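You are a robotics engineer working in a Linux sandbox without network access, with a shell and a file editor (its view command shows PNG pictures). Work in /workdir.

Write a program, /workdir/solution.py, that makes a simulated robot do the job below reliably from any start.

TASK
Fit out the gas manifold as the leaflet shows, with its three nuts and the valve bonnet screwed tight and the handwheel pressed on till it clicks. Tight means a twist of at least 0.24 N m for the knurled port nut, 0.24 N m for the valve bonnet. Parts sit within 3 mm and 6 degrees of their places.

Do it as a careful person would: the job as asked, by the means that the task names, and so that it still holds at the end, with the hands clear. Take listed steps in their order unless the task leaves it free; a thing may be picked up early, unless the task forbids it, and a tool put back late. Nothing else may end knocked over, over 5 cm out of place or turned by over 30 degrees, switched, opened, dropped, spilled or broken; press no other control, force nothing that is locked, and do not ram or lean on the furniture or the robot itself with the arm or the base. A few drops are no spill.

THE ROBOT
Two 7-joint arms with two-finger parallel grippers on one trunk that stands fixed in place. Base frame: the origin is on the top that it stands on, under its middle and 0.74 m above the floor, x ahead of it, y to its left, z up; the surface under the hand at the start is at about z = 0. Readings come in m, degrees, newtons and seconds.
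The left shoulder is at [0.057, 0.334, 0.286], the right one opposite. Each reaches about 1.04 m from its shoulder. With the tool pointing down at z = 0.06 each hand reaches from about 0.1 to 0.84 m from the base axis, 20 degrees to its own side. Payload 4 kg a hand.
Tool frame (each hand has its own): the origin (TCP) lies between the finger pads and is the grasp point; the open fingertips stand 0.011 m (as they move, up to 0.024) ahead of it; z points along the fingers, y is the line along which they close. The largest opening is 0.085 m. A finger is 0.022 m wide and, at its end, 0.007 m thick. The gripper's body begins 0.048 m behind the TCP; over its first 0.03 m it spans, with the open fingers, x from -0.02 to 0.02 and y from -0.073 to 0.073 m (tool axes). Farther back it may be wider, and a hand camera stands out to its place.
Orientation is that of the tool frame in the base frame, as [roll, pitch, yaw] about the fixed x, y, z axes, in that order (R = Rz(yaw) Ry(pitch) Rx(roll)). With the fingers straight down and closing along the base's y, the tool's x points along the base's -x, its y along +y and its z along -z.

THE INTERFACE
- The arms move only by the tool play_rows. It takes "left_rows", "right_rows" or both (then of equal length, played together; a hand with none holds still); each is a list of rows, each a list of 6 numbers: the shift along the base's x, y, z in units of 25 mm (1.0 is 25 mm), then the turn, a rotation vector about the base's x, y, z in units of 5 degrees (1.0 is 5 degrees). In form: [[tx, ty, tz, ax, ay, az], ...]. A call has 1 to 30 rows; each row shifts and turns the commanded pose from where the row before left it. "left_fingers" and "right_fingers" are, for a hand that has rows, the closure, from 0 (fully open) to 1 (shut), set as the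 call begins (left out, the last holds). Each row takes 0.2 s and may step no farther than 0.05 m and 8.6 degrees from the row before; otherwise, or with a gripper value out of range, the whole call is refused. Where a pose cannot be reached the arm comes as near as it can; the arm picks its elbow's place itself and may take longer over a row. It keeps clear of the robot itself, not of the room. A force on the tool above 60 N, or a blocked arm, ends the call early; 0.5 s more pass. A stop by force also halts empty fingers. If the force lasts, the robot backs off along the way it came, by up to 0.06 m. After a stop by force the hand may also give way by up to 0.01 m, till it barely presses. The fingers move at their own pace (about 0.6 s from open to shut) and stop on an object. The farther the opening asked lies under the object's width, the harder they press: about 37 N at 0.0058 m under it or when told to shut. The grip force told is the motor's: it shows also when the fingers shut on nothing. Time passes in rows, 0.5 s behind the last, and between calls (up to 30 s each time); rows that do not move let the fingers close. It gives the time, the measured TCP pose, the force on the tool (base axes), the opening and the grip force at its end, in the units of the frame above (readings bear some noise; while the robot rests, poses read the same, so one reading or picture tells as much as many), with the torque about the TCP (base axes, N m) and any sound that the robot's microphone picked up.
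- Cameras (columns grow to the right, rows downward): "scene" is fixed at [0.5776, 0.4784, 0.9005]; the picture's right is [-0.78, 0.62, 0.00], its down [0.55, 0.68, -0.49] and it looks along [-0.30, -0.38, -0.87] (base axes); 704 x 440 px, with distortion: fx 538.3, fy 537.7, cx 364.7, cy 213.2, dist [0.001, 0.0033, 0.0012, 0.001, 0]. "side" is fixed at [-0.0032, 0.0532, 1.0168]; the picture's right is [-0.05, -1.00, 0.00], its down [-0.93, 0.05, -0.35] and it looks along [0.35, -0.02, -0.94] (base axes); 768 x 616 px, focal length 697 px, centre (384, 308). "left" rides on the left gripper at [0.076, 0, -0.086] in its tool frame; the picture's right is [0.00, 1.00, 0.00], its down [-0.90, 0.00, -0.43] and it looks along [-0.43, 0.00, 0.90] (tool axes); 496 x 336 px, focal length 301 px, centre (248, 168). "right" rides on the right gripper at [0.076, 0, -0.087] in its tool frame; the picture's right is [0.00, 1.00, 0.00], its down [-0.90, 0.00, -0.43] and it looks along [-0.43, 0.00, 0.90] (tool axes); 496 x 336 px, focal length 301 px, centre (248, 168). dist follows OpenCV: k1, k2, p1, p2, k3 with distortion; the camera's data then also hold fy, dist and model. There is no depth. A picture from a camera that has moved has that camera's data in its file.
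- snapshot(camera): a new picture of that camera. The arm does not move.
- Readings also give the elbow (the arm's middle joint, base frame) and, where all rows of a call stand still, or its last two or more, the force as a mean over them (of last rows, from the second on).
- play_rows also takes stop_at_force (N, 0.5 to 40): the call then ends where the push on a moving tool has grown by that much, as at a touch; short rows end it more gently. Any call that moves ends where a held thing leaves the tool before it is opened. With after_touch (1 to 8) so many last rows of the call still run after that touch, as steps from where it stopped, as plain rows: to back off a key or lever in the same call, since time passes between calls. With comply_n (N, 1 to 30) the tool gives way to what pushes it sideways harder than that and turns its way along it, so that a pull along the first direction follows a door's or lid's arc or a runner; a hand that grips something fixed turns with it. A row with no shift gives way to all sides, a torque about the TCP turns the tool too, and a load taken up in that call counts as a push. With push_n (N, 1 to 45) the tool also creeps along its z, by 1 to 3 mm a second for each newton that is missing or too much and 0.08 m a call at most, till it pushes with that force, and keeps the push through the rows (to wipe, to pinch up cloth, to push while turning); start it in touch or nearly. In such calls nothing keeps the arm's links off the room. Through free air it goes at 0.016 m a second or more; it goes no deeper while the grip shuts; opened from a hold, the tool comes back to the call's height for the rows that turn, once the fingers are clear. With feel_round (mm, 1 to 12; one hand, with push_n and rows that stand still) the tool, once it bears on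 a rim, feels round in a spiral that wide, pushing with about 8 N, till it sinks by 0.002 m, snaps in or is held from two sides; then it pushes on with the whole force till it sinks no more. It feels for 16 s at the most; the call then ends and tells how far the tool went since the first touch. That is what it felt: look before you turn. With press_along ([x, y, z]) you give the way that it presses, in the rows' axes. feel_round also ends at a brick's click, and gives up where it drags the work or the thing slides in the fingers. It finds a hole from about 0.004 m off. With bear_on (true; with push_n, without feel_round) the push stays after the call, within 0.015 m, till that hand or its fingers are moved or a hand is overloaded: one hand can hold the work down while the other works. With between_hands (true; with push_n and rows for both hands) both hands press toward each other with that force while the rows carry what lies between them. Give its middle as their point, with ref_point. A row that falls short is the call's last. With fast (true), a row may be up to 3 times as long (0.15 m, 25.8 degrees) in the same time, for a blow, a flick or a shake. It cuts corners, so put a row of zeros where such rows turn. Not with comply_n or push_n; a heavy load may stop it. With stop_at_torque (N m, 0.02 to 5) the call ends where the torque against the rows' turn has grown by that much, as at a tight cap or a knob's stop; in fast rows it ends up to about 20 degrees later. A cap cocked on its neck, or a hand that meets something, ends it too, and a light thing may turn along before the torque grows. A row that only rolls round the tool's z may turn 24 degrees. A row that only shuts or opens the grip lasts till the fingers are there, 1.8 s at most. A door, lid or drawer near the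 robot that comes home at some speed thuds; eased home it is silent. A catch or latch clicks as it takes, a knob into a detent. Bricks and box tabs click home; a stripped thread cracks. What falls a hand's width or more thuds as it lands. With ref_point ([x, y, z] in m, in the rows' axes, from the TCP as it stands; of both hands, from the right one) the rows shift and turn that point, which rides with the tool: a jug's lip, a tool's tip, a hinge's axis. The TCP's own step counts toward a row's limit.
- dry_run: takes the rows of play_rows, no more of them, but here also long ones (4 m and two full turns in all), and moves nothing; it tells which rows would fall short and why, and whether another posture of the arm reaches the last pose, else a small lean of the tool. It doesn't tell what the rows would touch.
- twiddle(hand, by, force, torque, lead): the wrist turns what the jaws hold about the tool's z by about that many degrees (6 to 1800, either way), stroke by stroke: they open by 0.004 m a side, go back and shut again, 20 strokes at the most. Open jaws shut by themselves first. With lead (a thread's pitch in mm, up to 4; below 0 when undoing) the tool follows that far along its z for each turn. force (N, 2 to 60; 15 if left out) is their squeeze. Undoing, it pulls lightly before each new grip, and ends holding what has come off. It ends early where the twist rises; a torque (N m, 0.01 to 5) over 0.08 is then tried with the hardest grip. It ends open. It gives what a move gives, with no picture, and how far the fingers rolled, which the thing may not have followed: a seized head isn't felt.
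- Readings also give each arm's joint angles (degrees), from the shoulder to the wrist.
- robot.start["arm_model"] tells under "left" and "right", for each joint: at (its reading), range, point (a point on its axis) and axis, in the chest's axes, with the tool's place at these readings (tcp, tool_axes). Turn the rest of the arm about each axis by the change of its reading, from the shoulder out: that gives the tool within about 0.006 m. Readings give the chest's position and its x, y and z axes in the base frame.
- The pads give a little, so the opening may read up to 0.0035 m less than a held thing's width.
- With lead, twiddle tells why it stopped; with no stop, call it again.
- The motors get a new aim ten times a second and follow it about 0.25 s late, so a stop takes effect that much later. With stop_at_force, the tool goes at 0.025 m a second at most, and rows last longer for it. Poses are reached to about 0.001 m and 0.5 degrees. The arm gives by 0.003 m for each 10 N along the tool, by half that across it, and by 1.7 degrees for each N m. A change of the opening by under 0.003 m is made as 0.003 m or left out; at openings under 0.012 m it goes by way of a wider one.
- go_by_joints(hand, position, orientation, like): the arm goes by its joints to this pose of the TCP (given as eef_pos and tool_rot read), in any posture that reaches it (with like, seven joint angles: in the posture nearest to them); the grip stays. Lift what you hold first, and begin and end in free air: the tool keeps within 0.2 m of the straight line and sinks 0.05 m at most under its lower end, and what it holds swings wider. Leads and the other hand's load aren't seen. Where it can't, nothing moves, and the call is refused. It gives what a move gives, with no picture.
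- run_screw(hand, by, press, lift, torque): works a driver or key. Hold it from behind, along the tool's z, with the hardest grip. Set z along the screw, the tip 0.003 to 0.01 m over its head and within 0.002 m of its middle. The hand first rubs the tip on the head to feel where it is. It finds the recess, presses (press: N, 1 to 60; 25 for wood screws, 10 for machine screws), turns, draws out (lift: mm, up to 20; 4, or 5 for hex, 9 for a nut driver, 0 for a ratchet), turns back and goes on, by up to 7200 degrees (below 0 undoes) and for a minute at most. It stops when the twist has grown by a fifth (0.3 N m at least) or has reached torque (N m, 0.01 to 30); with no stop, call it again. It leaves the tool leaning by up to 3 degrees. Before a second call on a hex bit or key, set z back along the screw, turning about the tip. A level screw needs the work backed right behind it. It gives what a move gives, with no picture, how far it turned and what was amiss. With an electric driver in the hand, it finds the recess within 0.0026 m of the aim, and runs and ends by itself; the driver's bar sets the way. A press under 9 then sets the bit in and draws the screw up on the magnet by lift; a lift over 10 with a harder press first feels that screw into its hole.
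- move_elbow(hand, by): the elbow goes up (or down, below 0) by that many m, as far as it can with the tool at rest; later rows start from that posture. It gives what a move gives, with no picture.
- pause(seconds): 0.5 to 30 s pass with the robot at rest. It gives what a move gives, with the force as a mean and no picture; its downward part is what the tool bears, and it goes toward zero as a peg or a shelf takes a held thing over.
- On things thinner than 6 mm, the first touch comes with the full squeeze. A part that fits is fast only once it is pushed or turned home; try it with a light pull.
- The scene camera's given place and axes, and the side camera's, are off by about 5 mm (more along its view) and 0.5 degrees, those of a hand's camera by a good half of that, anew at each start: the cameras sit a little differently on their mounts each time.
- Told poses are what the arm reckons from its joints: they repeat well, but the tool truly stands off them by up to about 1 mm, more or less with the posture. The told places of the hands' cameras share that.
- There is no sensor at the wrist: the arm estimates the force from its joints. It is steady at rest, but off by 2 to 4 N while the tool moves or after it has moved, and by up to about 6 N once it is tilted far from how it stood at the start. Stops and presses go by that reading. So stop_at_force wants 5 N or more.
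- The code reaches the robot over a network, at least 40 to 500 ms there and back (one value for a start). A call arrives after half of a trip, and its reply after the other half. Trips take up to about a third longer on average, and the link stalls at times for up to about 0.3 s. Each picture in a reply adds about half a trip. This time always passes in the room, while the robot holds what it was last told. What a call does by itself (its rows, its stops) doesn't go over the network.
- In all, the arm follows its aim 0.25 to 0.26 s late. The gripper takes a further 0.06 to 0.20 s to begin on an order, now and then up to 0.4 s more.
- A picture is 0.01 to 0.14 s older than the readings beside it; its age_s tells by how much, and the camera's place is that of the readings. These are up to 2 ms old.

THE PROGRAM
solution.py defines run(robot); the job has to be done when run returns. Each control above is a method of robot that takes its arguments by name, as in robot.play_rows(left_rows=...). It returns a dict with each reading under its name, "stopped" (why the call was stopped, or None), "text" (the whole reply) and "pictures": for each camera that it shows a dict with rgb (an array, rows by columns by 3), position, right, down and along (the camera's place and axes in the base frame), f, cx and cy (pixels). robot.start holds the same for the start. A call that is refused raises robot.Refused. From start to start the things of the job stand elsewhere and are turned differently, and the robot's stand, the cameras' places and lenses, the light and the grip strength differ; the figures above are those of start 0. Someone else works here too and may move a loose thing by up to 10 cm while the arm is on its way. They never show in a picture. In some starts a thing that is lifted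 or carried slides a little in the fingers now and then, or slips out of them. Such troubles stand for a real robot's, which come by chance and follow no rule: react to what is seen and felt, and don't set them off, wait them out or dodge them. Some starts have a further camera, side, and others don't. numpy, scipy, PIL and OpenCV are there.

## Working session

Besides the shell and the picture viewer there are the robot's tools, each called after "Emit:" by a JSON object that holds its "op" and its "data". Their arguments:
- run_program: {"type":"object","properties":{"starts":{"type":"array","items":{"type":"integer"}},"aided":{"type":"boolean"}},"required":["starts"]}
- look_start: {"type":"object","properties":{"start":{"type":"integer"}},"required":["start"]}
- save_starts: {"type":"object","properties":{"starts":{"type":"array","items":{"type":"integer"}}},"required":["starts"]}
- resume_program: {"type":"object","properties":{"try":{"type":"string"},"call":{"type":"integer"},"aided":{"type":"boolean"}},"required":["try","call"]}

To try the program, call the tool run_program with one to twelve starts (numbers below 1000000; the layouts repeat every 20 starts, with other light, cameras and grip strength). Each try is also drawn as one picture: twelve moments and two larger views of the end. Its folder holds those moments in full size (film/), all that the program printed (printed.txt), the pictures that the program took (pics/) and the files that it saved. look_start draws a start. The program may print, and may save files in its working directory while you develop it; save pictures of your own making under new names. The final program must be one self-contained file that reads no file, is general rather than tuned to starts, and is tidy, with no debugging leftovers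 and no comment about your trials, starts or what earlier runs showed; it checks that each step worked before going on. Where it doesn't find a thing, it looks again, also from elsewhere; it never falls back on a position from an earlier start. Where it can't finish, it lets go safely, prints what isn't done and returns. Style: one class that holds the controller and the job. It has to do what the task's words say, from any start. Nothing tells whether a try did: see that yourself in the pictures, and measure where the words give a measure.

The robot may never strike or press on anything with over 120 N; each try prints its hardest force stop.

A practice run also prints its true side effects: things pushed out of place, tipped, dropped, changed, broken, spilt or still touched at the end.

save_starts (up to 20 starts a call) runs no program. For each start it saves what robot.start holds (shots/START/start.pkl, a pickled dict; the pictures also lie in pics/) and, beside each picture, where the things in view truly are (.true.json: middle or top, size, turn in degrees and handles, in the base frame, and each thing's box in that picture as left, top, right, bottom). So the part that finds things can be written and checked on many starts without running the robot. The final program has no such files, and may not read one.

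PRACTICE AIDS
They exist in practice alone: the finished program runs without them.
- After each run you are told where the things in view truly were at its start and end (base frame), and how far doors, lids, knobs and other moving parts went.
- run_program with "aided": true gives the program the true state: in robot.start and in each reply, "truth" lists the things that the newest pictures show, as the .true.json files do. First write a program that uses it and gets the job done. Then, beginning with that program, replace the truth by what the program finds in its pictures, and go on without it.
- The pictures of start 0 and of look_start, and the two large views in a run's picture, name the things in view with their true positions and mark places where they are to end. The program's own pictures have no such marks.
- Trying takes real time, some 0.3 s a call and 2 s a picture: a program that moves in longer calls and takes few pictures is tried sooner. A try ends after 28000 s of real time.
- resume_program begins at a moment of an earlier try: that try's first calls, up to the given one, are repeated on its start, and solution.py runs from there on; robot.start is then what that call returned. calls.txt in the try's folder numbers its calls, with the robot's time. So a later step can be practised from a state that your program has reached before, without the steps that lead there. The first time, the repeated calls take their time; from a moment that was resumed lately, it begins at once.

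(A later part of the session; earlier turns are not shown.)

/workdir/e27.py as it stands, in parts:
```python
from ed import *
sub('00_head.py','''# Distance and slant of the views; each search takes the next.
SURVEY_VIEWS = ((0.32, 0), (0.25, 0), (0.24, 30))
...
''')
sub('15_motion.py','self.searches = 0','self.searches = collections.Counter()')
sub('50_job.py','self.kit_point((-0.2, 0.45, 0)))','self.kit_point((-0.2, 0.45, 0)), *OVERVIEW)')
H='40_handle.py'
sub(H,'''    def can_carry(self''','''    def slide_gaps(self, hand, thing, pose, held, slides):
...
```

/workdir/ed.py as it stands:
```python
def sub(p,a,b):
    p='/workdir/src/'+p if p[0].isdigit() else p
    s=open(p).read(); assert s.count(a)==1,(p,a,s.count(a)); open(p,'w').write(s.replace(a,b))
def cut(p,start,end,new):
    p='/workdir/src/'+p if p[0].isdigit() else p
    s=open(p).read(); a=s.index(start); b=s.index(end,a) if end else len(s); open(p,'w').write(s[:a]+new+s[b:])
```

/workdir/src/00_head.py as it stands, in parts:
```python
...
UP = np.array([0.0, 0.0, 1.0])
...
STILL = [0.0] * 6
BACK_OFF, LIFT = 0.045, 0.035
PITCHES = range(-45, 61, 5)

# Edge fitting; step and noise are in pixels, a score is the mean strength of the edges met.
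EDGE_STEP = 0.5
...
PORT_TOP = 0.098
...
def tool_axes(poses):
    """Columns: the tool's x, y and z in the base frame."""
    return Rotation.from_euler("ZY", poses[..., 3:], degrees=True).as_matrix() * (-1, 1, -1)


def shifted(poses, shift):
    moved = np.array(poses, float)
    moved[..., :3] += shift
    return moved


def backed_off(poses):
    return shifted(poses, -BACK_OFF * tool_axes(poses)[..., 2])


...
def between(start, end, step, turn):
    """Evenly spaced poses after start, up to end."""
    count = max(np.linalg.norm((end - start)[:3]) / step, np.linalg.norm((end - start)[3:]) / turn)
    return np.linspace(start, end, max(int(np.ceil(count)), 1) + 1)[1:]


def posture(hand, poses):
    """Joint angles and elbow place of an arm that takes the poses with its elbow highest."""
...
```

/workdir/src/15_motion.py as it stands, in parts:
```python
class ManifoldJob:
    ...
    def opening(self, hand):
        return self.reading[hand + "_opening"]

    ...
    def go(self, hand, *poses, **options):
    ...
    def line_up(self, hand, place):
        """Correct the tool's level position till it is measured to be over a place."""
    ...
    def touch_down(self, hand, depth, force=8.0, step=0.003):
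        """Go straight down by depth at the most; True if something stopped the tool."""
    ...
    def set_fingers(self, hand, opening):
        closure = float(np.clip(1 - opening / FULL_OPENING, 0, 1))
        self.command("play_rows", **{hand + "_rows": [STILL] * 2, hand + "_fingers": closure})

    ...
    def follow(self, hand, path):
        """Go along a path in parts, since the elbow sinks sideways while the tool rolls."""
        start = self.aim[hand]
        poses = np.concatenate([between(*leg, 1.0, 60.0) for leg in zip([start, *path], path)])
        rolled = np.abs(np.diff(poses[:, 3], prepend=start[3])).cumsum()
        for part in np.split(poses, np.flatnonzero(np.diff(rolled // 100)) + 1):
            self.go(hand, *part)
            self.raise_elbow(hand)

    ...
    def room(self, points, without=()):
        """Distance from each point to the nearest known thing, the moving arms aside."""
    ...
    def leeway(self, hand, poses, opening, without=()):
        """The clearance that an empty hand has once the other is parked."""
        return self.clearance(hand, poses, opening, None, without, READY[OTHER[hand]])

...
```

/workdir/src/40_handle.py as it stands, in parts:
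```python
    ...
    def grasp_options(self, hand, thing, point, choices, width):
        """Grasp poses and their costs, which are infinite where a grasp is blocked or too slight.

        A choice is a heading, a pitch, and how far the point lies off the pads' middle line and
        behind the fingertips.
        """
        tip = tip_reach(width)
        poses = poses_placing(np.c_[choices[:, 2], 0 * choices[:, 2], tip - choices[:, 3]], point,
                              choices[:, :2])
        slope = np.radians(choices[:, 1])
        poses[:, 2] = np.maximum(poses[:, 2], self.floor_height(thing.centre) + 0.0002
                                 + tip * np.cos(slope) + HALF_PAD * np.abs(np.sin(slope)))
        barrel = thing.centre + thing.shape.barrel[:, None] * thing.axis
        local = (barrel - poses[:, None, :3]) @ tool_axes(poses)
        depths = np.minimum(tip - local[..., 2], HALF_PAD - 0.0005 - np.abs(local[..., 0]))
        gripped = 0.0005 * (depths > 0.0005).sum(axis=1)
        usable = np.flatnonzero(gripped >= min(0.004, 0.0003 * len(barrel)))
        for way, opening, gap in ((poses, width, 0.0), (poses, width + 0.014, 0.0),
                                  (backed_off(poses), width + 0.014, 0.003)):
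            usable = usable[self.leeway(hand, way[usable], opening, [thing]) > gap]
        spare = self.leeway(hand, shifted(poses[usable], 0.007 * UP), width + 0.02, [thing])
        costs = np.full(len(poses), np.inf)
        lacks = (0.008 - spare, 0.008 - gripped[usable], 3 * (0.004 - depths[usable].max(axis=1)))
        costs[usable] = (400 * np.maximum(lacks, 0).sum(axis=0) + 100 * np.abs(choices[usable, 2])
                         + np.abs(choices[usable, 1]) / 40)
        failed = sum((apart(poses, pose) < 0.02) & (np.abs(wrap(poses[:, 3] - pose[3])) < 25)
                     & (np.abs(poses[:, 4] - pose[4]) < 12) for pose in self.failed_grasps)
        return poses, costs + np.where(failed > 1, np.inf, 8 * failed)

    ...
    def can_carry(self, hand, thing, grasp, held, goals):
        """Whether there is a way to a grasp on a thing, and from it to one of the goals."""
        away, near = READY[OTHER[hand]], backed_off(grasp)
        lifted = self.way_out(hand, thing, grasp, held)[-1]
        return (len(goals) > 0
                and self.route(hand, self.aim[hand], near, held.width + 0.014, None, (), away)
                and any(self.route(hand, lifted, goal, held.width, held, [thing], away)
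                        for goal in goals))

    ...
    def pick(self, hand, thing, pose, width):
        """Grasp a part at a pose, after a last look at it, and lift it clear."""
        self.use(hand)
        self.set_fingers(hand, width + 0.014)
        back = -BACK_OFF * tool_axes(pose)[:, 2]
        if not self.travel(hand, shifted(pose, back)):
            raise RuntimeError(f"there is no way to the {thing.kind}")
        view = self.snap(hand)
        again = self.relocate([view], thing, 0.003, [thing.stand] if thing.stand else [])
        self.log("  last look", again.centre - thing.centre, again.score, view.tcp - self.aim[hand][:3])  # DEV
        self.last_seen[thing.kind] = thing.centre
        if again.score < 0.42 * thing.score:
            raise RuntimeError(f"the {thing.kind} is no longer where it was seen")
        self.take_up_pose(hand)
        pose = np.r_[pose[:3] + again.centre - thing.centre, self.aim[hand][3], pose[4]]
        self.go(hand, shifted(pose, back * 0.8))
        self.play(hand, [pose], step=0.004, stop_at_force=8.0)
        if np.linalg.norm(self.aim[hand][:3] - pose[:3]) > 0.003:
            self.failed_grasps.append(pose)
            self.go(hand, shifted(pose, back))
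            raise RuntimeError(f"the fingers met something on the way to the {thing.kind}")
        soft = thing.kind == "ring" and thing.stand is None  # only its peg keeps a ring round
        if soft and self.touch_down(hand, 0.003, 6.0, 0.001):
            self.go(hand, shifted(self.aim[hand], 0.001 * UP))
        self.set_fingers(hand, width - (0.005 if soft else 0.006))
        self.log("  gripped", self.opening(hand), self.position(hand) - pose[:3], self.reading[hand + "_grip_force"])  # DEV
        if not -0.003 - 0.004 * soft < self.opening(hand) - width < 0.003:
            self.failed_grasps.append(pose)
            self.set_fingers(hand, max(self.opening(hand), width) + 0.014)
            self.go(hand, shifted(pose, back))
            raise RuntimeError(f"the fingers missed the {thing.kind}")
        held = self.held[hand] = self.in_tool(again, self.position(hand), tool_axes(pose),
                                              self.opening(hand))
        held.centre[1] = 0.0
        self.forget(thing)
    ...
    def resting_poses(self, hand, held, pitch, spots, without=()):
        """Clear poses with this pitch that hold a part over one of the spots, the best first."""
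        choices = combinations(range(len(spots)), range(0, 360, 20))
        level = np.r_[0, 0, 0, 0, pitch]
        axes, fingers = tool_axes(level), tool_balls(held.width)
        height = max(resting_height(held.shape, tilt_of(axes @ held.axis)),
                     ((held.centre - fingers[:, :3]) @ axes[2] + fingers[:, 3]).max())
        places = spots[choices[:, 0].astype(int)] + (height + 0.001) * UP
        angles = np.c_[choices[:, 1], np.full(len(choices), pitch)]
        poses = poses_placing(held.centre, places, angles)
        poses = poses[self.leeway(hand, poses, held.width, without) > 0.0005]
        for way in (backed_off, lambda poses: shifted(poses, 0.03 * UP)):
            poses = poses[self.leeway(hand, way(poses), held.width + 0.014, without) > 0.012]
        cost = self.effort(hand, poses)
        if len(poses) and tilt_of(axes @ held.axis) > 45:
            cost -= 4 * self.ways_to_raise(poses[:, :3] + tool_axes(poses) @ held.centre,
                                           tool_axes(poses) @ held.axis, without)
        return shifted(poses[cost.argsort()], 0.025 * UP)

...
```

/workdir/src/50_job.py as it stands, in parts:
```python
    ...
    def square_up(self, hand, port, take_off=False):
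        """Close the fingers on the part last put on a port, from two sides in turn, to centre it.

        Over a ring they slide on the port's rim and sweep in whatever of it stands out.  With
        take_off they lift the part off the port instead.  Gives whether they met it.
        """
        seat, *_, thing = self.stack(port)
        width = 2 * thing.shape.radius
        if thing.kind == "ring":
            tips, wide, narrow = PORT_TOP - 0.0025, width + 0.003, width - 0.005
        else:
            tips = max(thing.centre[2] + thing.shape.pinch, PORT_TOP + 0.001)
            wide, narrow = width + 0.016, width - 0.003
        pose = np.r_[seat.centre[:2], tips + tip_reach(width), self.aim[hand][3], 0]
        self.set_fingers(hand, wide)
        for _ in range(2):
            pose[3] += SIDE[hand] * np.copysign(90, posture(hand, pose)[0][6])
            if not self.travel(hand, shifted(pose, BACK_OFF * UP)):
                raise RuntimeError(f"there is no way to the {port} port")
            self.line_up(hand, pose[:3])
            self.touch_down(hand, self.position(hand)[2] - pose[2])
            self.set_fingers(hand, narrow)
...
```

```bash
cd /workdir; grep -B4 "p32 150s TROUBLE" runs/028_start48/log.txt | cut -c1-150; cat > e28.py <<'EOF'
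from ed import *
cut('15_motion.py','''        """Go along a path in parts''','''            self.go(hand, *part)''','''        """Go along a path in parts, since the elbow sinks sideways while the arm turns."""
        path = [self.aim[hand], *path]
        poses = np.concatenate([path[:1]] + [between(*leg, 0.12, 45.0)
                                             for leg in zip(path, path[1:])])
        angles = np.c_[poses[:, 3], 2 * posture(hand, poses)[0][:, 0]]
        turned = np.abs(np.diff(angles, axis=0)).sum(axis=1).cumsum()
        for part in np.split(poses[1:], np.flatnonzero(np.diff(turned // 110)) + 1):
''')
sub('00_head.py','BACK_OFF, LIFT = 0.045, 0.035\n','''BACK_OFF, LIFT = 0.045, 0.035
# How much wider than a part the fingers are opened to go round it, and where there is little room.
WIDE, NARROW = 0.014, 0.006
''')
H='40_handle.py'
sub(H,'''        for way, opening, gap in ((poses, width, 0.0), (poses, width + 0.014, 0.0),
                                  (backed_off(poses), width + 0.014, 0.003)):
''','''        for way, opening, gap in ((poses, width, 0.0), (poses, width + NARROW, 0.0),
                                  (backed_off(poses), width + NARROW, 0.003)):
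''')
sub(H,'near, held.width + 0.014, None','near, held.width + NARROW, None')
sub(H,'way(poses), held.width + 0.014, without','way(poses), held.width + WIDE, without')
sub(H,'''        self.set_fingers(hand, width + 0.014)
        back = -BACK_OFF * tool_axes(pose)[:, 2]
''','''        soft = thing.kind == "ring" and thing.stand is None  # only its peg keeps a ring round
        back = -BACK_OFF * tool_axes(pose)[:, 2]
        gaps = self.leeway(hand, np.array([pose, backed_off(pose)]), width + WIDE, [thing])
        slack = NARROW if soft or gaps[0] < 0 or gaps[1] < 0.003 else WIDE
        self.set_fingers(hand, width + slack)
''')
sub(H,'''        soft = thing.kind == "ring" and thing.stand is None  # only its peg keeps a ring round
        if soft and self.touch_down(hand, 0.003, 6.0, 0.001):
            self.go(hand, shifted(self.aim[hand], 0.001 * UP))
        self.set_fingers(hand, width - (0.005 if soft else 0.006))
''','''        if thing.kind == "ring":
            self.line_up(hand, pose[:3])
        if soft and self.touch_down(hand, 0.003, 6.0, 0.001):
            self.go(hand, shifted(self.aim[hand], 0.001 * UP))
        self.set_fingers(hand, width - (0.0045 if soft else 0.006))
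''')
sub(H,'''            self.failed_grasps.append(pose)
            self.set_fingers(hand, max(self.opening(hand), width) + 0.014)
''','''            self.failed_grasps.append(pose)
            self.set_fingers(hand, max(self.opening(hand), width) + slack)
''')
sub('50_job.py','''            tips, wide, narrow = PORT_TOP''','''            tips, wide, narrow = PORT_TOP''')
EOF
python e28.py; python t25.py 0 2 3 4 5 7 8 9 10 2>&1 | cut -c1-220; grep -n "0.014" src/*.py | cut -c1-140
```

```text
74 p31 138s inspected ring [0.3105 0.2604 0.0209] 7.9175e-06 [0. 0. 1.] 0.8057 | TRUE [0.31, 0.26, 0.021] tilt 0 err [ 0.5 0.4 -0.1]
74 p31 138s grasp left [ 0.3105 0.2604 0.0424 10. 0. ] -6.8714e-06 3.0004
77 p32 142s  last look [0.0001 0.0005 0. ] 0.8296 [ 0.0011 -0.0002 -0.0002]
80 p32 147s  gripped 0.014 [ 0.0006 -0.0023 0.0007] 3.9
82 p32 150s TROUBLE the fingers missed the ring
0 copper pipe [0.066 0.153 0.026] | None (array([  0.481,   0.082,   0.048, 342.752,   0.   ]), np.float64(0.012), -10) None 5s
2 blanking rod [ 0.126 -0.022  0.012] | None None None 2s
3 ring [0.016 0.227 0.012] | None None None 1s
4 copper pipe [0.097 0.059 0.017] | None (array([ 0.512,  0.04 ,  0.037, 33.291,  0.   ]), np.float64(0.012), 0) None 4s
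5 ring [0.042 0.09  0.024] | [  0.457   0.12    0.047 180.      0.   ] None None 3s
7 copper pipe [0.061 0.194 0.017] | None (array([  0.499,   0.214,   0.037, 157.294,   0.   ]), np.float64(0.012), 0) None 2s
8 ceramic tube [0.063 0.12  0.026] | None (array([ 0.497,  0.165,  0.042, 37.617,  0.   ]), np.float64(0.012), -10) None 5s
9 ring [-0.031  0.006  0.024] | None None None 1s
10 copper pipe [0.031 0.186 0.023] | None (array([   0.399,    0.069,    0.045, -137.689,  -10.   ]), np.float64(0.012), 0) None 58s
src/00_head.py:36:WIDE, NARROW = 0.014, 0.006
```

```bash
cd /workdir; ls; wc -l src/*.py; cat build.py
```

```text
build.py
collect.py
dev.py
e26.py
e27.py
e28.py
ed.py
explore_lib.py
fk.py
lg.sh
off.py
old_head.py
pics
pics.py
runs
seg.sh
shots
show.py
solution.py
src
start0
t1.py
t10.py
t11.py
t12.py
t13.py
t14.py
t15.py
t16.py
t17.py
t18.py
t19.py
t2.py
t20.py
t21.py
t22.py
t23.py
t24.py
t25.py
t26.py
t3.py
t4.py
t5.py
t6.py
t7.py
t8.py
t9.py
tmp
tools.py
under.py
x1.py
x2.py
x3.py
x4.py
x5.py
x6.py
x7.py
   215 src/00_head.py
   102 src/10_shapes.py
   298 src/15_motion.py
   272 src/20_vision.py
   320 src/30_find.py
   384 src/40_handle.py
   322 src/50_job.py
  1913 total
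import sys,glob
src=''.join(open(f).read() for f in sorted(glob.glob('/workdir/src/*.py')))
if len(sys.argv)>1 and sys.argv[1]=='final':
    src=''.join(l for l in src.splitlines(True) if not l.rstrip().endswith('# DEV'))
else:
    src+=open('/workdir/dev.py').read()
    if len(sys.argv)>1 and sys.argv[1]=='resume':
        import pickle
        with open(glob.glob(f'/workdir/runs/{sys.argv[2]}*/states.pkl')[0],'rb') as f:
            while True:
                st=pickle.load(f)
                if st[0]==int(sys.argv[3]): break
        src+=f'_STATE={pickle.dumps(st)!r}\n'
    elif len(sys.argv)>1: src+=open(sys.argv[1]).read()
compile(src,'solution.py','exec')
open('/workdir/solution.py','w').write(src); print(len(src.splitlines()),'lines')
```

```bash
cd /workdir; cat src/00_head.py src/10_shapes.py src/15_motion.py
```

```text
"""Fit out the gas manifold: rings, ferrules, tubes, nuts, poppet, bonnet and handwheel.

Everything is found with the two hand cameras, by fitting models of the round parts to the edges
in the pictures.  Lengths are in metres and angles in degrees.  A tool pose is the array
(x, y, z, heading, pitch): the fingers point down, tipped by pitch about their closing line and
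then turned by heading about the vertical.  A body is a kind of thing with a centre and an axis.
A step that fails raises RuntimeError; the job then tidies up and tries that part again.
"""
import collections
import contextlib
import itertools
from types import SimpleNamespace

import cv2
import numpy as np
from scipy.spatial.transform import Rotation

UP = np.array([0.0, 0.0, 1.0])

# The robot.
SIDE = {"left": 1, "right": -1}
OTHER = {"left": "right", "right": "left"}
SHOULDER = {"left": np.array([0.06, 0.33, 0.286]), "right": np.array([0.06, -0.33, 0.286])}
READY = {hand: np.array([0.39, 0.40 * side, 0.21, 50.0 * side, 0.0]) for hand, side in SIDE.items()}
UPPER_ARM, FOREARM, WRIST_TO_TCP = 0.4208, 0.3143, 0.31
JOINT_LOW = np.array([-150, 1, -1, 20, -120, 10, -167])
JOINT_HIGH = np.array([150, 110, 1, 143, 120, 113, 167])
MAST = [((-0.11, -0.05, 0.0), (0.05, 0.05, 0.8)), ((0.0, -0.03, 0.07), (0.088, 0.03, 0.115))]
FULL_OPENING = 0.085
HALF_PAD = 0.011
CAMERA_PLACE = np.array([0.0763, 0.0, -0.0861])
CAMERA_AXES = np.array([[0.0, 1.0, 0.0], [-0.9027, 0.0, -0.4303], [-0.4303, 0.0, 0.9027]])
STILL = [0.0] * 6
BACK_OFF, LIFT = 0.045, 0.035
# How much wider than a part the fingers are opened to go round it, and where there is little room.
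WIDE, NARROW = 0.014, 0.006
PITCHES = range(-45, 61, 5)

# Edge fitting; step and noise are in pixels, a score is the mean strength of the edges met.
EDGE_STEP = 0.5
EDGE_NOISE = 1.5
GOOD_SCORE, FAIR_SCORE = 0.36, 0.25
# The tool's heading and pitch, the slant of the view and its place along the manifold.
CALIBRATION_VIEWS = ((0, -15, 35, 0.0), (0, 15, 0, -0.1), (0, 15, 0, 0.1), (90, 0, 20, 0.0),
                     (180, 0, 20, 0.05), (180, 25, 0, -0.05))
# Where a target may lie in a picture, right and down from its middle, clear of the fingers.
PICTURE_PLACES = (*itertools.product((-0.45, 0.0, 0.45), (-0.34, -0.12)), (0.0, 0.1))
# Distance and slant of the views: for the first look round, and for each search in turn.
OVERVIEW, SEARCH_VIEWS = (0.32, 0), ((0.24, 0), (0.23, 30), (0.20, 15), (0.24, 42))

# The kit, in the frame of the manifold: origin on the bench under its middle, y along it.
PORT_TOP = 0.098
PORTS = {"GAS": 0.12, "PROBE": 0.04, "BLANK": -0.04, "VENT": -0.12}
PEGS = [(-0.055, 0.23, 0.021), (-0.055, 0.285, 0.021), (-0.055, 0.34, 0.021)]
RACK_HOLES = [(0.045, 0.238, 0.049), (0.045, 0.29, 0.049), (0.045, 0.342, 0.049)]
BOARD = ((-0.21, -0.39, 0.0), (0.12, 0.39, 0.01))
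LABEL = ((-0.21, -0.075, 0.01), (-0.19, 0.075, 0.01))
PLATE = ((-0.05, -0.17, 0.0), (0.05, 0.17, 0.022))
PIPE = ((-0.022, -0.185, 0.034), (0.022, 0.185, 0.078))
RACK = ((0.03, 0.215, 0.0), (0.06, 0.37, 0.03))
LEAFLET = ((0.125, -0.215, 0.0), (0.30, 0.215, 0.28))
SHELF = ((0.19, -1.0, 0.42), (0.5, 1.0, 0.8))
WORK_AREA = ((-0.31, -0.5, -1.0), (0.24, 0.52, 1.0))
WALLS = [((0.32, -1.0, 0.0), (0.5, 1.0, 1.0)), ((-0.6, 0.70, 0.0), (0.5, 1.0, 1.0)),
         ((-0.6, 0.65, 0.42), (0.5, 1.0, 1.0))]  # the last leaves the elbow room to swing

# The leaflet's steps, in order.
TUBES = {"GAS": "copper pipe", "PROBE": "ceramic tube", "BLANK": "blanking rod"}
STEPS = ([("ring", port) for port in TUBES] + [("ferrule", port) for port in TUBES]
         + [(tube, port) for port, tube in TUBES.items()] + [("nut", port) for port in TUBES]
         + [("poppet", "VENT"), ("bonnet", "VENT"), ("handwheel", "VENT")])
SCATTERED = ("ferrule", "nut", "poppet", "bonnet", "handwheel")
THREADED = ("nut", "bonnet")
THREAD_TURN, STROKE = 1080, 280
TIGHT = 0.28
# Sideways steps, along the tool's x and y, at which a tube is tried on its ferrule.
HOPS = 0.0013 * np.array([(-1, 0), (1, 0), (0, 1), (0, -1), (-2, 0), (2, 0),
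                          (-1.2, 1), (-1.2, -1), (1.2, 1), (1.2, -1)])
# How far a held part is sought from where it was grasped: its swing and its slide in mm.
SLIPS = ((0, 4), (0, 16), *itertools.product((-4, 4, -10, 10, -20, 20, -36, 36), (10,)))
TRIES = 12


def unit(vector):
    return vector / np.maximum(np.linalg.norm(vector, axis=-1, keepdims=True), 1e-12)


def dot(first, second):
    return (first * second).sum(-1)


def wrap(degrees):
    return (degrees + 180) % 360 - 180


def tilt_of(axis):
    return np.degrees(np.arccos(np.clip(axis[..., 2], -1, 1)))


def about(axis, degrees):
    return Rotation.from_rotvec(np.asarray(axis) * degrees, degrees=True).as_matrix()


def combinations(*ranges):
    return np.array(list(itertools.product(*ranges)), float)


def grid(reach, step, heights=(0.0,)):
    """Shifts on a level square grid, repeated at the given heights."""
    line = np.arange(-reach, reach + step / 2, step)
    return combinations(line, line, heights)


def star(*lengths):
    """Level shifts of the given lengths in all directions."""
    angles = np.radians(np.arange(0, 360, 22.5))
    return np.concatenate([length * np.c_[np.cos(angles), np.sin(angles), 0 * angles]
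                           for length in lengths])


def cross_axes(axis):
    """Two unit vectors at right angles to the axis and to each other."""
    first = unit(np.cross(axis, (1.0, 0.0, 0.0) if abs(axis[0]) < 0.9 else (0.0, 1.0, 0.0)))
    return first, np.cross(axis, first)


def corners(box):
    return combinations(*zip(*box))


def box_distance(points, box):
    low, high = np.array(box)
    beyond = np.maximum(low - points, points - high)
    return np.linalg.norm(np.maximum(beyond, 0), axis=-1) + np.minimum(beyond.max(axis=-1), 0)


def tool_axes(poses):
    """Columns: the tool's x, y and z in the base frame."""
    return Rotation.from_euler("ZY", poses[..., 3:], degrees=True).as_matrix() * (-1, 1, -1)


def shifted(poses, shift):
    moved = np.array(poses, float)
    moved[..., :3] += shift
    return moved


def backed_off(poses):
    return shifted(poses, -BACK_OFF * tool_axes(poses)[..., 2])


def poses_placing(tool_point, places, angles):
    """The poses with these headings and pitches that bring a point of the tool to the places."""
    poses = np.concatenate([np.zeros(np.shape(angles)[:-1] + (3,)), angles], axis=-1)
    return shifted(poses, places - dot(tool_axes(poses), np.asarray(tool_point)[..., None, :]))


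def between(start, end, step, turn):
    """Evenly spaced poses after start, up to end."""
    count = max(np.linalg.norm((end - start)[:3]) / step, np.linalg.norm((end - start)[3:]) / turn)
    return np.linspace(start, end, max(int(np.ceil(count)), 1) + 1)[1:]


def posture(hand, poses):
    """Joint angles and elbow place of an arm that takes the poses with its elbow highest."""
    mirror = np.array([1, SIDE[hand], 1])
    axes = tool_axes(poses)
    tool_x, tool_z = axes[..., 0] * mirror, axes[..., 2] * mirror
    span = poses[..., :3] * mirror - WRIST_TO_TCP * tool_z - SHOULDER["left"]
    length, out = np.linalg.norm(span, axis=-1), unit(span * (1, 1, 0))
    bend = np.arccos(np.clip((length ** 2 - UPPER_ARM ** 2 - FOREARM ** 2)
                             / (2 * UPPER_ARM * FOREARM), -1, 1))
    lean = (np.arccos(span[..., 2] / length)
            - np.arctan2(FOREARM * np.sin(bend), UPPER_ARM + FOREARM * np.cos(bend)))
    upper, fore, under = (np.sin(angle)[..., None] * out + np.cos(angle)[..., None] * UP
                          for angle in (lean, lean + bend, lean + bend + np.pi / 2))
    hinge = unit(np.cross(fore, tool_z))
    joints = [-np.arctan2(out[..., 1], out[..., 0]), lean, 0 * lean, bend,
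              np.arctan2(dot(tool_z, np.cross(UP, out)), dot(tool_z, under)),
              np.arccos(np.clip(dot(tool_z, fore), -1, 1)),
              np.arctan2(-dot(tool_x, hinge), -dot(tool_x, np.cross(hinge, tool_z)))]
    return np.degrees(np.stack(joints, axis=-1)), (SHOULDER["left"] + UPPER_ARM * upper) * mirror


def tip_reach(opening):
    """How far the fingertips stand ahead of the TCP at an opening."""
    swing = 0.0376 - (FULL_OPENING - opening) / 2
    return 0.011 + 0.97 * (np.sqrt(0.0571 ** 2 - swing ** 2) - 0.043)


def tool_balls(opening):
    """Balls (x, y, z, radius) that cover the fingers, the gripper and the wrist."""
    pad, tip = opening / 2, tip_reach(opening)
    quarter = [(0.0105, pad + 0.0005, tip - 0.0005, 0.0005),
               (0.0105, pad + 0.007, tip - 0.0005, 0.0005),
               (0.0, pad + 0.0035, tip - 0.0035, 0.0035), (0.006, pad + 0.006, tip - 0.011, 0.006),
               (0.0, pad + 0.013, tip - 0.024, 0.013), (0.0, pad + 0.018, tip - 0.045, 0.018),
               (0.0, 0.05, -0.06, 0.024), (0.0, 0.02, -0.07, 0.022), (0.0, 0.0, -0.095, 0.046)]
    balls = [np.multiply(ball, (x, y, 1, 1)) for ball in quarter for x in (1, -1) for y in (1, -1)]
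    balls += [(0.0, 0.0, z, 0.05) for z in np.linspace(-0.14, -WRIST_TO_TCP, 5)]
    for y in (1, -1):
        balls += [(0.081, 0.01 * y, -0.092, 0.031), (0.05, 0.028 * y, -0.165, 0.026),
                  (-0.052, 0.008 * y, -0.09, 0.026)]
    return np.unique(np.array(balls) + 0.0, axis=0)


def arm_balls(hand, poses, opening):
    """Centres and radii of balls that cover an arm from its elbow on, at each of the poses."""
    balls, axes = tool_balls(opening), tool_axes(poses)
    wrist, elbow = poses[:, :3] - WRIST_TO_TCP * axes[..., 2], posture(hand, poses)[1]
    centres = np.concatenate([poses[:, None, :3] + balls[:, :3] @ axes.transpose(0, 2, 1),
                              np.linspace(elbow, wrist, 4, endpoint=False, axis=1)], axis=1)
    return centres, np.r_[balls[:, 3], 0.09, 0.075, 0.065, 0.06]


def shape(outline, creases=(), colour=None, unseen=(), seat=0.0, pinch=0.0, sinks=0.0):
    """A solid of revolution from its section, given in mm as (radius, height) counter-clockwise.

    The corners listed in creases show as edges even against the thing itself; those in unseen
    never do.  For a part, seat is the height of its centre when fitted, sinks how far above that
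    it is let go, and pinch how far above its centre the fingertips go.
    """
    section = np.array(outline, float) / 1000
    sides = np.roll(section, -1, axis=0) - section
    filled = cv2.fillPoly(np.zeros((400, 120), np.uint8),
                          [np.round(section * 4000 + (0, 200)).astype(np.int32)], 1)
    thick = section[section[:, 0] > 0.9 * section[:, 0].max(), 1]
    return SimpleNamespace(
        section=section, normals=unit(sides[:, ::-1] * (1, -1)), creases=creases, unseen=unseen,
        colour=colour, solid=cv2.erode(filled, np.ones((3, 3))) > 0,
        radius=section[:, 0].max(), foot=section[:, 1].min(), top=section[:, 1].max(),
        barrel=np.arange(thick.min(), thick.max(), 0.0005),
        seat=seat, rest=seat + sinks, pinch=pinch)


def tube(bore, colour):
    return shape([(bore, -38.6), (5.85, -38.6), (5.85, 38.6), (bore, 38.6)], (0, 1, 2, 3), colour,
                 seat=0.111, pinch=0.012)


CORD = [(8.0 + 1.5 * np.cos(angle), 1.5 * np.sin(angle)) for angle in np.radians(range(0, 360, 30))]
SHAPES = {
    "arm base": shape([(0, -170), (48, -170), (48, 170), (0, 170)]),
    "peg": shape([(0, -11), (8, -11), (8, -2), (5.4, -2), (5.4, 3), (0, 3)]),
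    "bare spot": shape([(0, -40), (6, -40), (6, -39), (0, -39)]),
    "rack hole": shape([(6.5, -39), (15, -39), (15, -19), (6.5, -19)]),
    "port": shape([(6.3, -40), (13.2, -40), (13.2, -12), (13.2, -0.1), (10.3, -0.3), (10.3, -6),
                   (6.3, -6)], (3, 4, 6), unseen=(0, 1, 2)),
    "vent": shape([(7.25, -40), (13.2, -40), (13.2, -12), (13.2, -0.1), (7.25, -0.3)], (3, 4),
                  "brass", unseen=(0, 1, 2)),
    "ring": shape(CORD, (), "green", seat=0.094, pinch=-0.003, sinks=0.008),
    "ring's hole": shape(CORD, (), "green", unseen=(9, 10, 11, 0, 1, 2, 3)),
    "ferrule": shape([(6.2, -6.4), (9.75, -6.3), (9.75, 6.5), (6.2, 6.6)], (0, 1, 2, 3), "brass",
                     seat=0.103, pinch=-0.002),
    "copper pipe": tube(4.6, "copper"),
    "ceramic tube": tube(4.0, "white"),
    "blanking rod": tube(0.0, "black"),
    "nut": shape([(14.4, -11.7), (17.75, -11.7), (17.75, 11.4), (6.3, 11.8), (6.3, 6.5),
                  (14.4, 6.5)], (0, 1, 2, 3), seat=0.102, pinch=-0.008, sinks=0.0045),
    "poppet": shape([(0, -13), (6.9, -13), (6.9, 13.1), (0, 13.1)], (1, 2), "blue",
                    seat=0.0955, pinch=0.0045),
    "bonnet": shape([(14.4, -20.6), (17.75, -20.6), (17.75, 2.4), (7.9, 2.4), (7.9, 8.8), (4, 8.8),
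                     (4, 20.5), (0, 20.5), (0, -1), (14.4, -1)], (0, 1, 2, 4, 6), "brass",
                    seat=0.110, pinch=-0.016, sinks=0.0045),
    "handwheel": shape([(4.2, -8.8), (16, -8.8), (20, -5.5), (20.6, 8.8), (0, 8.8), (0, 3),
                        (4.2, 3)], (0, 3), "red", seat=0.128, pinch=-0.005, sinks=0.002),
}
EITHER_WAY_UP = ("ring", "ferrule", "poppet", *TUBES.values())


def body(kind, centre, axis=UP, stand=None):
    """A thing somewhere; stand is the peg, rack hole or spot where it is kept upright, if any."""
    return SimpleNamespace(kind=kind, shape=SHAPES[kind], centre=np.array(centre, float),
                           axis=unit(np.array(axis, float)), stand=stand, score=0.0, missed=0,
                           clicked=False, checked=False)


def radius_and_height(thing, points):
    offset = points - thing.centre
    height = offset @ thing.axis
    return np.sqrt(np.maximum(dot(offset, offset) - height ** 2, 0)), height


def inside(thing, points):
    radius, height = radius_and_height(thing, points)
    rows = np.clip(np.round(height * 4000) + 200, 0, 399).astype(int)
    return thing.shape.solid[rows, np.minimum(np.round(radius * 4000), 119).astype(int)]


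def body_distance(points, thing):
    """Distance from the points to the cylinder round a thing."""
    form = thing.shape
    return box_distance(np.stack(radius_and_height(thing, points), axis=-1),
                        ((-form.radius, form.foot), (form.radius, form.top)))


def rim_points(thing):
    """Points round the corners of a thing's section and along its barrel."""
    first, second = cross_axes(thing.axis)
    circles = [*thing.shape.section, *((thing.shape.radius, z) for z in thing.shape.barrel[50::26])]
    out = np.array([np.cos(angle) * first + np.sin(angle) * second
                    for angle in np.radians(np.arange(0, 360, 45))])
    return np.concatenate([thing.centre + radius * out + height * thing.axis
                           for radius, height in circles])


def resting_height(form, tilt):
    """How high the centre of a thing that leans by tilt stands above its lowest point."""
    angle = np.radians(tilt)
    return (form.section @ (abs(np.sin(angle)), -np.cos(angle))).max(axis=0) + 0.0004


def apart(first, second):
    """Level distance between points."""
    return np.linalg.norm(first[..., :2] - second[..., :2], axis=-1)


class ManifoldJob:
    """Moves the two arms, reads their cameras and fits the parts in the leaflet's order."""

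    def __init__(self, robot):
        self.robot = robot
        self.reading = robot.start
        self.aim, self.aim_axes = dict(READY), {}
        for hand in SIDE:
            self.take_up_pose(hand)
        self.held = dict.fromkeys(SIDE)  # bodies in the tool frame
        self.mount = {hand: np.zeros(6) for hand in SIDE}  # shift and turn of each camera
        self.white = {hand: np.ones(3, np.float32) for hand in SIDE}
        self.kit_origin, self.kit_yaw = None, 0.0
        self.loose = []
        self.fitted = {port: [] for port in PORTS}
        self.last_seen = {}
        self.failed_grasps = []
        self.searches = collections.Counter()
        self.in_use = "left"
        self.failures = collections.Counter()

    # ------------------------------------------------------------------ moving

    def command(self, control, **arguments):
        try:
            self.reading = getattr(self.robot, control)(**arguments)
        except self.robot.Refused as refusal:
            raise RuntimeError(f"{control} was refused: {refusal}") from refusal
        return self.reading

    def opening(self, hand):
        return self.reading[hand + "_opening"]

    def position(self, hand):
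        return np.array(self.reading[hand + "_eef_pos"], float)

    def orientation(self, hand):
        angles = self.reading[hand + "_tool_rot"]
        return Rotation.from_euler("xyz", angles, degrees=True).as_matrix()

    def take_up_pose(self, hand):
        """Count further moves from where the tool is measured to be."""
        axes = self.aim_axes[hand] = self.orientation(hand)
        heading = np.degrees(np.arctan2(-axes[0, 1], axes[1, 1]))
        pitch = np.degrees(np.arctan2(axes[2, 0], -axes[2, 2]))
        before = self.aim[hand][3]
        self.aim[hand] = np.r_[self.position(hand), before + wrap(heading - before), pitch]

    def play(self, hand, poses, step=0.03, turn=7.0, **options):
        """Move in straight legs through the poses; False if the arm did not get there."""
        start = self.aim[hand]
        points = [start]
        for pose in poses:
            points += [*between(points[-1], pose, step, turn), pose]
        points = np.array(points)
        axes = Rotation.from_matrix(np.concatenate([[self.aim_axes[hand]], tool_axes(points)]))
        rows = np.hstack([np.diff(points[:, :3], axis=0, prepend=[start[:3]]) / 0.025,
                          (axes[1:] * axes[:-1].inv()).as_rotvec(degrees=True) / 5]).tolist()
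        if np.abs(rows[0]).max() < 1e-6:
            del rows[0]
        for first in range(0, len(rows), 30):
            reply = self.command("play_rows", **{hand + "_rows": rows[first:first + 30]}, **options)
            if reply["stopped"]:
                break
        twisted = Rotation.from_matrix(self.orientation(hand)) * axes[-1].inv()
        if (reply["stopped"] or twisted.magnitude() > np.radians(2.0)
                or np.linalg.norm(self.position(hand) - points[-1, :3]) > 0.004):
            self.log("  play short", hand, points[-1], self.position(hand), bool(reply["stopped"]), [t[:150] for t in reply["text"].split("\n") if "reach" in t], reply[hand + "_joint angles"])  # DEV
            self.take_up_pose(hand)
            return False
        self.aim[hand], self.aim_axes[hand] = points[-1], axes[-1].as_matrix()
        return True

    def go(self, hand, *poses, **options):
        there = self.play(hand, poses, **options)
        if not there and not self.reading["stopped"]:
            near = np.linalg.norm(self.position(hand) - poses[-1][:3]) < 0.015
            there = near and self.play(hand, poses[-1:], **options)
        if not there:
            self.check_hold(hand)
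            raise RuntimeError(f"the {hand} arm stopped short: {self.reading['stopped']}")

    def line_up(self, hand, place):
        """Correct the tool's level position till it is measured to be over a place."""
        for _ in range(3):
            miss = (place - self.position(hand)) * (1, 1, 0)
            if np.linalg.norm(miss) < 0.0005:
                return
            self.go(hand, shifted(self.aim[hand], 0.8 * miss))
            self.aim[hand][:2] = self.position(hand)[:2]

    def touch_down(self, hand, depth, force=8.0, step=0.003):
        """Go straight down by depth at the most; True if something stopped the tool."""
        start = self.aim[hand]
        if self.play(hand, [shifted(start, -depth * UP)], step=step, stop_at_force=force):
            return False
        self.aim[hand] = np.r_[start[:2], self.aim[hand][2], start[3:]]
        self.aim_axes[hand] = tool_axes(start)
        return True

    def set_fingers(self, hand, opening):
        closure = float(np.clip(1 - opening / FULL_OPENING, 0, 1))
        self.command("play_rows", **{hand + "_rows": [STILL] * 2, hand + "_fingers": closure})

    def travel(self, hand, goal):
        """Go to a pose round whatever is in the way; False if there is no way."""
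        self.take_up_pose(hand)
        for other_moved in (False, True):
            path = self.route(hand, self.aim[hand], goal, self.opening(hand), self.held[hand])
            if path is not None:
                break
            if other_moved or not self.park(OTHER[hand]):
                return False
        self.follow(hand, path)
        return True

    def follow(self, hand, path):
        """Go along a path in parts, since the elbow sinks sideways while the arm turns."""
        path = [self.aim[hand], *path]
        poses = np.concatenate([path[:1]] + [between(*leg, 0.12, 45.0)
                                             for leg in zip(path, path[1:])])
        angles = np.c_[poses[:, 3], 2 * posture(hand, poses)[0][:, 0]]
        turned = np.abs(np.diff(angles, axis=0)).sum(axis=1).cumsum()
        for part in np.split(poses[1:], np.flatnonzero(np.diff(turned // 110)) + 1):
            self.go(hand, *part)
            self.raise_elbow(hand)

    def raise_elbow(self, hand):
        elbow = np.array(self.reading[hand + "_elbow"])
        highest = posture(hand, self.aim[hand])[1]
        if np.linalg.norm(elbow - highest) > 0.07:
            self.command("move_elbow", hand=hand, by=float(highest[2] - elbow[2]) + 0.08)
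            self.log("  elbow", hand, elbow, highest, self.reading[hand + "_elbow"], self.position(hand) - self.aim[hand][:3])  # DEV

    def make_ready(self, hand):
        """Bring an arm that is in free air to its ready pose, with every joint unwound."""
        turn = Rotation.from_matrix(tool_axes(READY[hand])).as_euler("xyz", degrees=True)
        self.command("go_by_joints", hand=hand, position=READY[hand][:3].tolist(),
                     orientation=turn.tolist(), like=posture(hand, READY[hand])[0].tolist())
        self.take_up_pose(hand)
        self.log("ready", hand, self.aim[hand], self.reading[hand + "_joint angles"])  # DEV

    def park(self, hand):
        """Take a hand out of the other's way; False if it is there already or cannot go."""
        if np.linalg.norm(self.aim[hand][:3] - READY[hand][:3]) < 0.01:
            return False
        self.take_up_pose(hand)
        path = self.route(hand, self.aim[hand], READY[hand], self.opening(hand), self.held[hand])
        if path is None:
            return False
        self.follow(hand, path)
        wound = self.reading[hand + "_joint angles"] - posture(hand, READY[hand])[0]
        if np.abs(wound).max() > 20:
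            self.log("wound", hand, wound)  # DEV
            self.make_ready(hand)
        return True

    def use(self, hand):
        self.in_use = hand
        self.park(OTHER[hand])

    # ------------------------------------------------------------------ keeping clear

    def kit_point(self, points):
        return self.kit_origin + np.asarray(points) @ about(UP, self.kit_yaw).T

    def kit_coordinates(self, points):
        return (points - self.kit_origin) @ about(UP, self.kit_yaw)

    def port(self, name):
        place = self.kit_point((0, PORTS[name], PORT_TOP))
        return body("vent" if name == "VENT" else "port", place)

    def stack(self, name):
        """A port and what has been fitted to it."""
        return [self.port(name)] + self.fitted[name]

    def floor_height(self, point):
        local = self.kit_coordinates(point)
        return max([0.0] + [box[1][2] for box in (BOARD, PLATE)
                            if box_distance(local * (1, 1, 0), box) < 0.001])

    def room(self, points, without=()):
        """Distance from each point to the nearest known thing, the moving arms aside."""
        gaps = [points[..., 2]] + [box_distance(points, box) for box in MAST]
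        things = [body("arm base", shoulder * (1, 1, 0.6)) for shoulder in SHOULDER.values()]
        if self.kit_origin is not None:
            local = self.kit_coordinates(points)
            gaps += [box_distance(local, box) for box in (BOARD, PLATE, PIPE, RACK, SHELF, *WALLS)]
            foot, top = np.array(LEAFLET)
            face = unit(np.array([foot[2] - top[2], 0, top[0] - foot[0]]))
            gaps.append(np.maximum(box_distance(local, LEAFLET), (local - foot) @ face))
            things += [body("peg", self.kit_point(peg)) for peg in PEGS]
            things += self.loose + [thing for name in PORTS for thing in self.stack(name)]
        gap = np.min(gaps, axis=0)
        for thing in things:
            if not any(thing is other for other in without):
                near = apart(points, thing.centre) < gap + 0.05
                gap[near] = np.minimum(gap[near], body_distance(points[near], thing))
        return gap

    def clearance(self, hand, poses, opening, held=None, without=(), other_at=None):
        """How far an arm and its load keep from everything at each pose; -1 where out of reach."""
        joints = posture(hand, poses)[0]
        reached = ((joints >= JOINT_LOW) & (joints <= JOINT_HIGH)).all(axis=1)
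        gaps = np.full(len(poses), -1.0)
        if not reached.any():
            return gaps
        poses = poses[reached]
        centres, radii = arm_balls(hand, poses, opening)
        if held is not None:
            load = poses[:, None, :3] + rim_points(held) @ tool_axes(poses).transpose(0, 2, 1)
            centres = np.concatenate([centres, load], axis=1)
            radii = np.r_[radii, np.zeros(load.shape[1])]
        gap = self.room(centres, without)
        other = OTHER[hand]
        other_pose = self.aim[other] if other_at is None else other_at
        other_centres, other_radii = arm_balls(other, other_pose[None], FULL_OPENING)
        upper_arm = np.linspace(SHOULDER[other], posture(other, other_pose)[1], 6)
        for centre, radius in [*zip(other_centres[0], other_radii), *zip(upper_arm, [0.06] * 6)]:
            if radius > 0.015:
                gap = np.minimum(gap, np.linalg.norm(centres - centre, axis=-1) - radius - 0.015)
        gaps[reached] = (gap - radii).min(axis=1)
        return gaps

    def leeway(self, hand, poses, opening, without=()):
        """The clearance that an empty hand has once the other is parked."""
        return self.clearance(hand, poses, opening, None, without, READY[OTHER[hand]])

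    @staticmethod
    def simple_paths(hand, start, goal):
        """Paths that rise, cross over and come down again, the shortest first."""
        def raised(pose, height):
            return np.r_[pose[:2], max(pose[2], height), pose[3:]]

        def length(path):
            legs = np.diff(path, axis=0) * (1, 1, 1, 0.003, 0.003)
            return np.linalg.norm(legs, axis=1).sum() + 0.02 * len(path)

        paths = []
        for turns, height in itertools.product((0, 360, -360), (0.0, 0.09, 0.13, 0.17, 0.21, 0.25)):
            end = np.r_[goal[:3], start[3] + wrap(goal[3] - start[3]) + turns, goal[4]]
            rise, drop, middle = raised(start, height), raised(end, height), (start + end) / 2
            outward = unit((middle[:3] - SHOULDER[hand]) * (1, 1, 0))
            detour = np.r_[SHOULDER[hand][:2] + 0.36 * outward[:2], max(height, 0.13), middle[3], 0]
            for vias in ([], [detour], [np.r_[drop[:3], rise[3:]]], [np.r_[rise[:3], drop[3:]]]):
                path = [start]
                for pose in (rise, *vias, drop, end):
                    if np.abs(pose - path[-1]).max() > 1e-6:
                        path.append(pose)
                paths.append(path)
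        return sorted(paths, key=length)

    def route(self, hand, start, goal, opening, held, without=(), other_at=None):
        """A clear path from start to goal, or None.

        The room that it has to leave grows with the distance from its ends.  Failing such a path,
        it may rise or sink close beside something.
        """
        def gaps(poses):
            return self.clearance(hand, np.array(poses), opening, held, without, other_at)

        start_gap, goal_gap = gaps([start, goal])
        if goal_gap < 0:
            return None
        narrow = None
        for path in self.simple_paths(hand, start, goal):
            poses = np.concatenate([[start]] + [between(*leg, 0.008, 5.0)
                                                for leg in zip(path, path[1:])])
            from_start, from_goal = (np.linalg.norm(poses[:, :3] - end[:3], axis=1)
                                     for end in (start, goal))
            margins = [np.minimum(start_gap + 0.2 * from_start, goal_gap + 0.2 * from_goal),
                       np.minimum(min(start_gap, 0.004) + 0.2 * apart(poses, start),
                                  min(goal_gap, 0.004) + 0.2 * apart(poses, goal))]
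            needed = np.minimum(np.array(margins) - 0.001, 0.015)
            leaving = (from_start < 0.03) & (np.abs(poses[:, 3:] - start[3:]).max(axis=1) < 12)
            needed = np.where(leaving, -1 if start_gap < 0 else needed, np.maximum(needed, 0))
            roomy, passable = (gaps(poses) >= needed).all(axis=1)
            if roomy:
                return path[1:] or [start]
            if passable and narrow is None:
                narrow = path[1:]
        return narrow

    def effort(self, hand, poses):
        """A measure of how far the poses are from where a hand is."""
        here = self.aim[hand]
        roll = posture(hand, poses)[0][:, 6] - posture(hand, here)[0][6]
        return (np.linalg.norm(poses[:, :3] - here[:3], axis=1) / 0.1 + np.abs(roll) / 70
                + np.abs(poses[:, 4] - here[4]) / 40)

    @staticmethod
    def hands_for(point):
        """The nearer hand, and then the other unless it would have to reach round the trunk."""
        near, far = sorted(SIDE, key=lambda hand: apart(point, SHOULDER[hand]))
        ahead, across = np.abs(point - SHOULDER[far])[:2]
        return [near, far] if across < 2 * ahead else [near]
```

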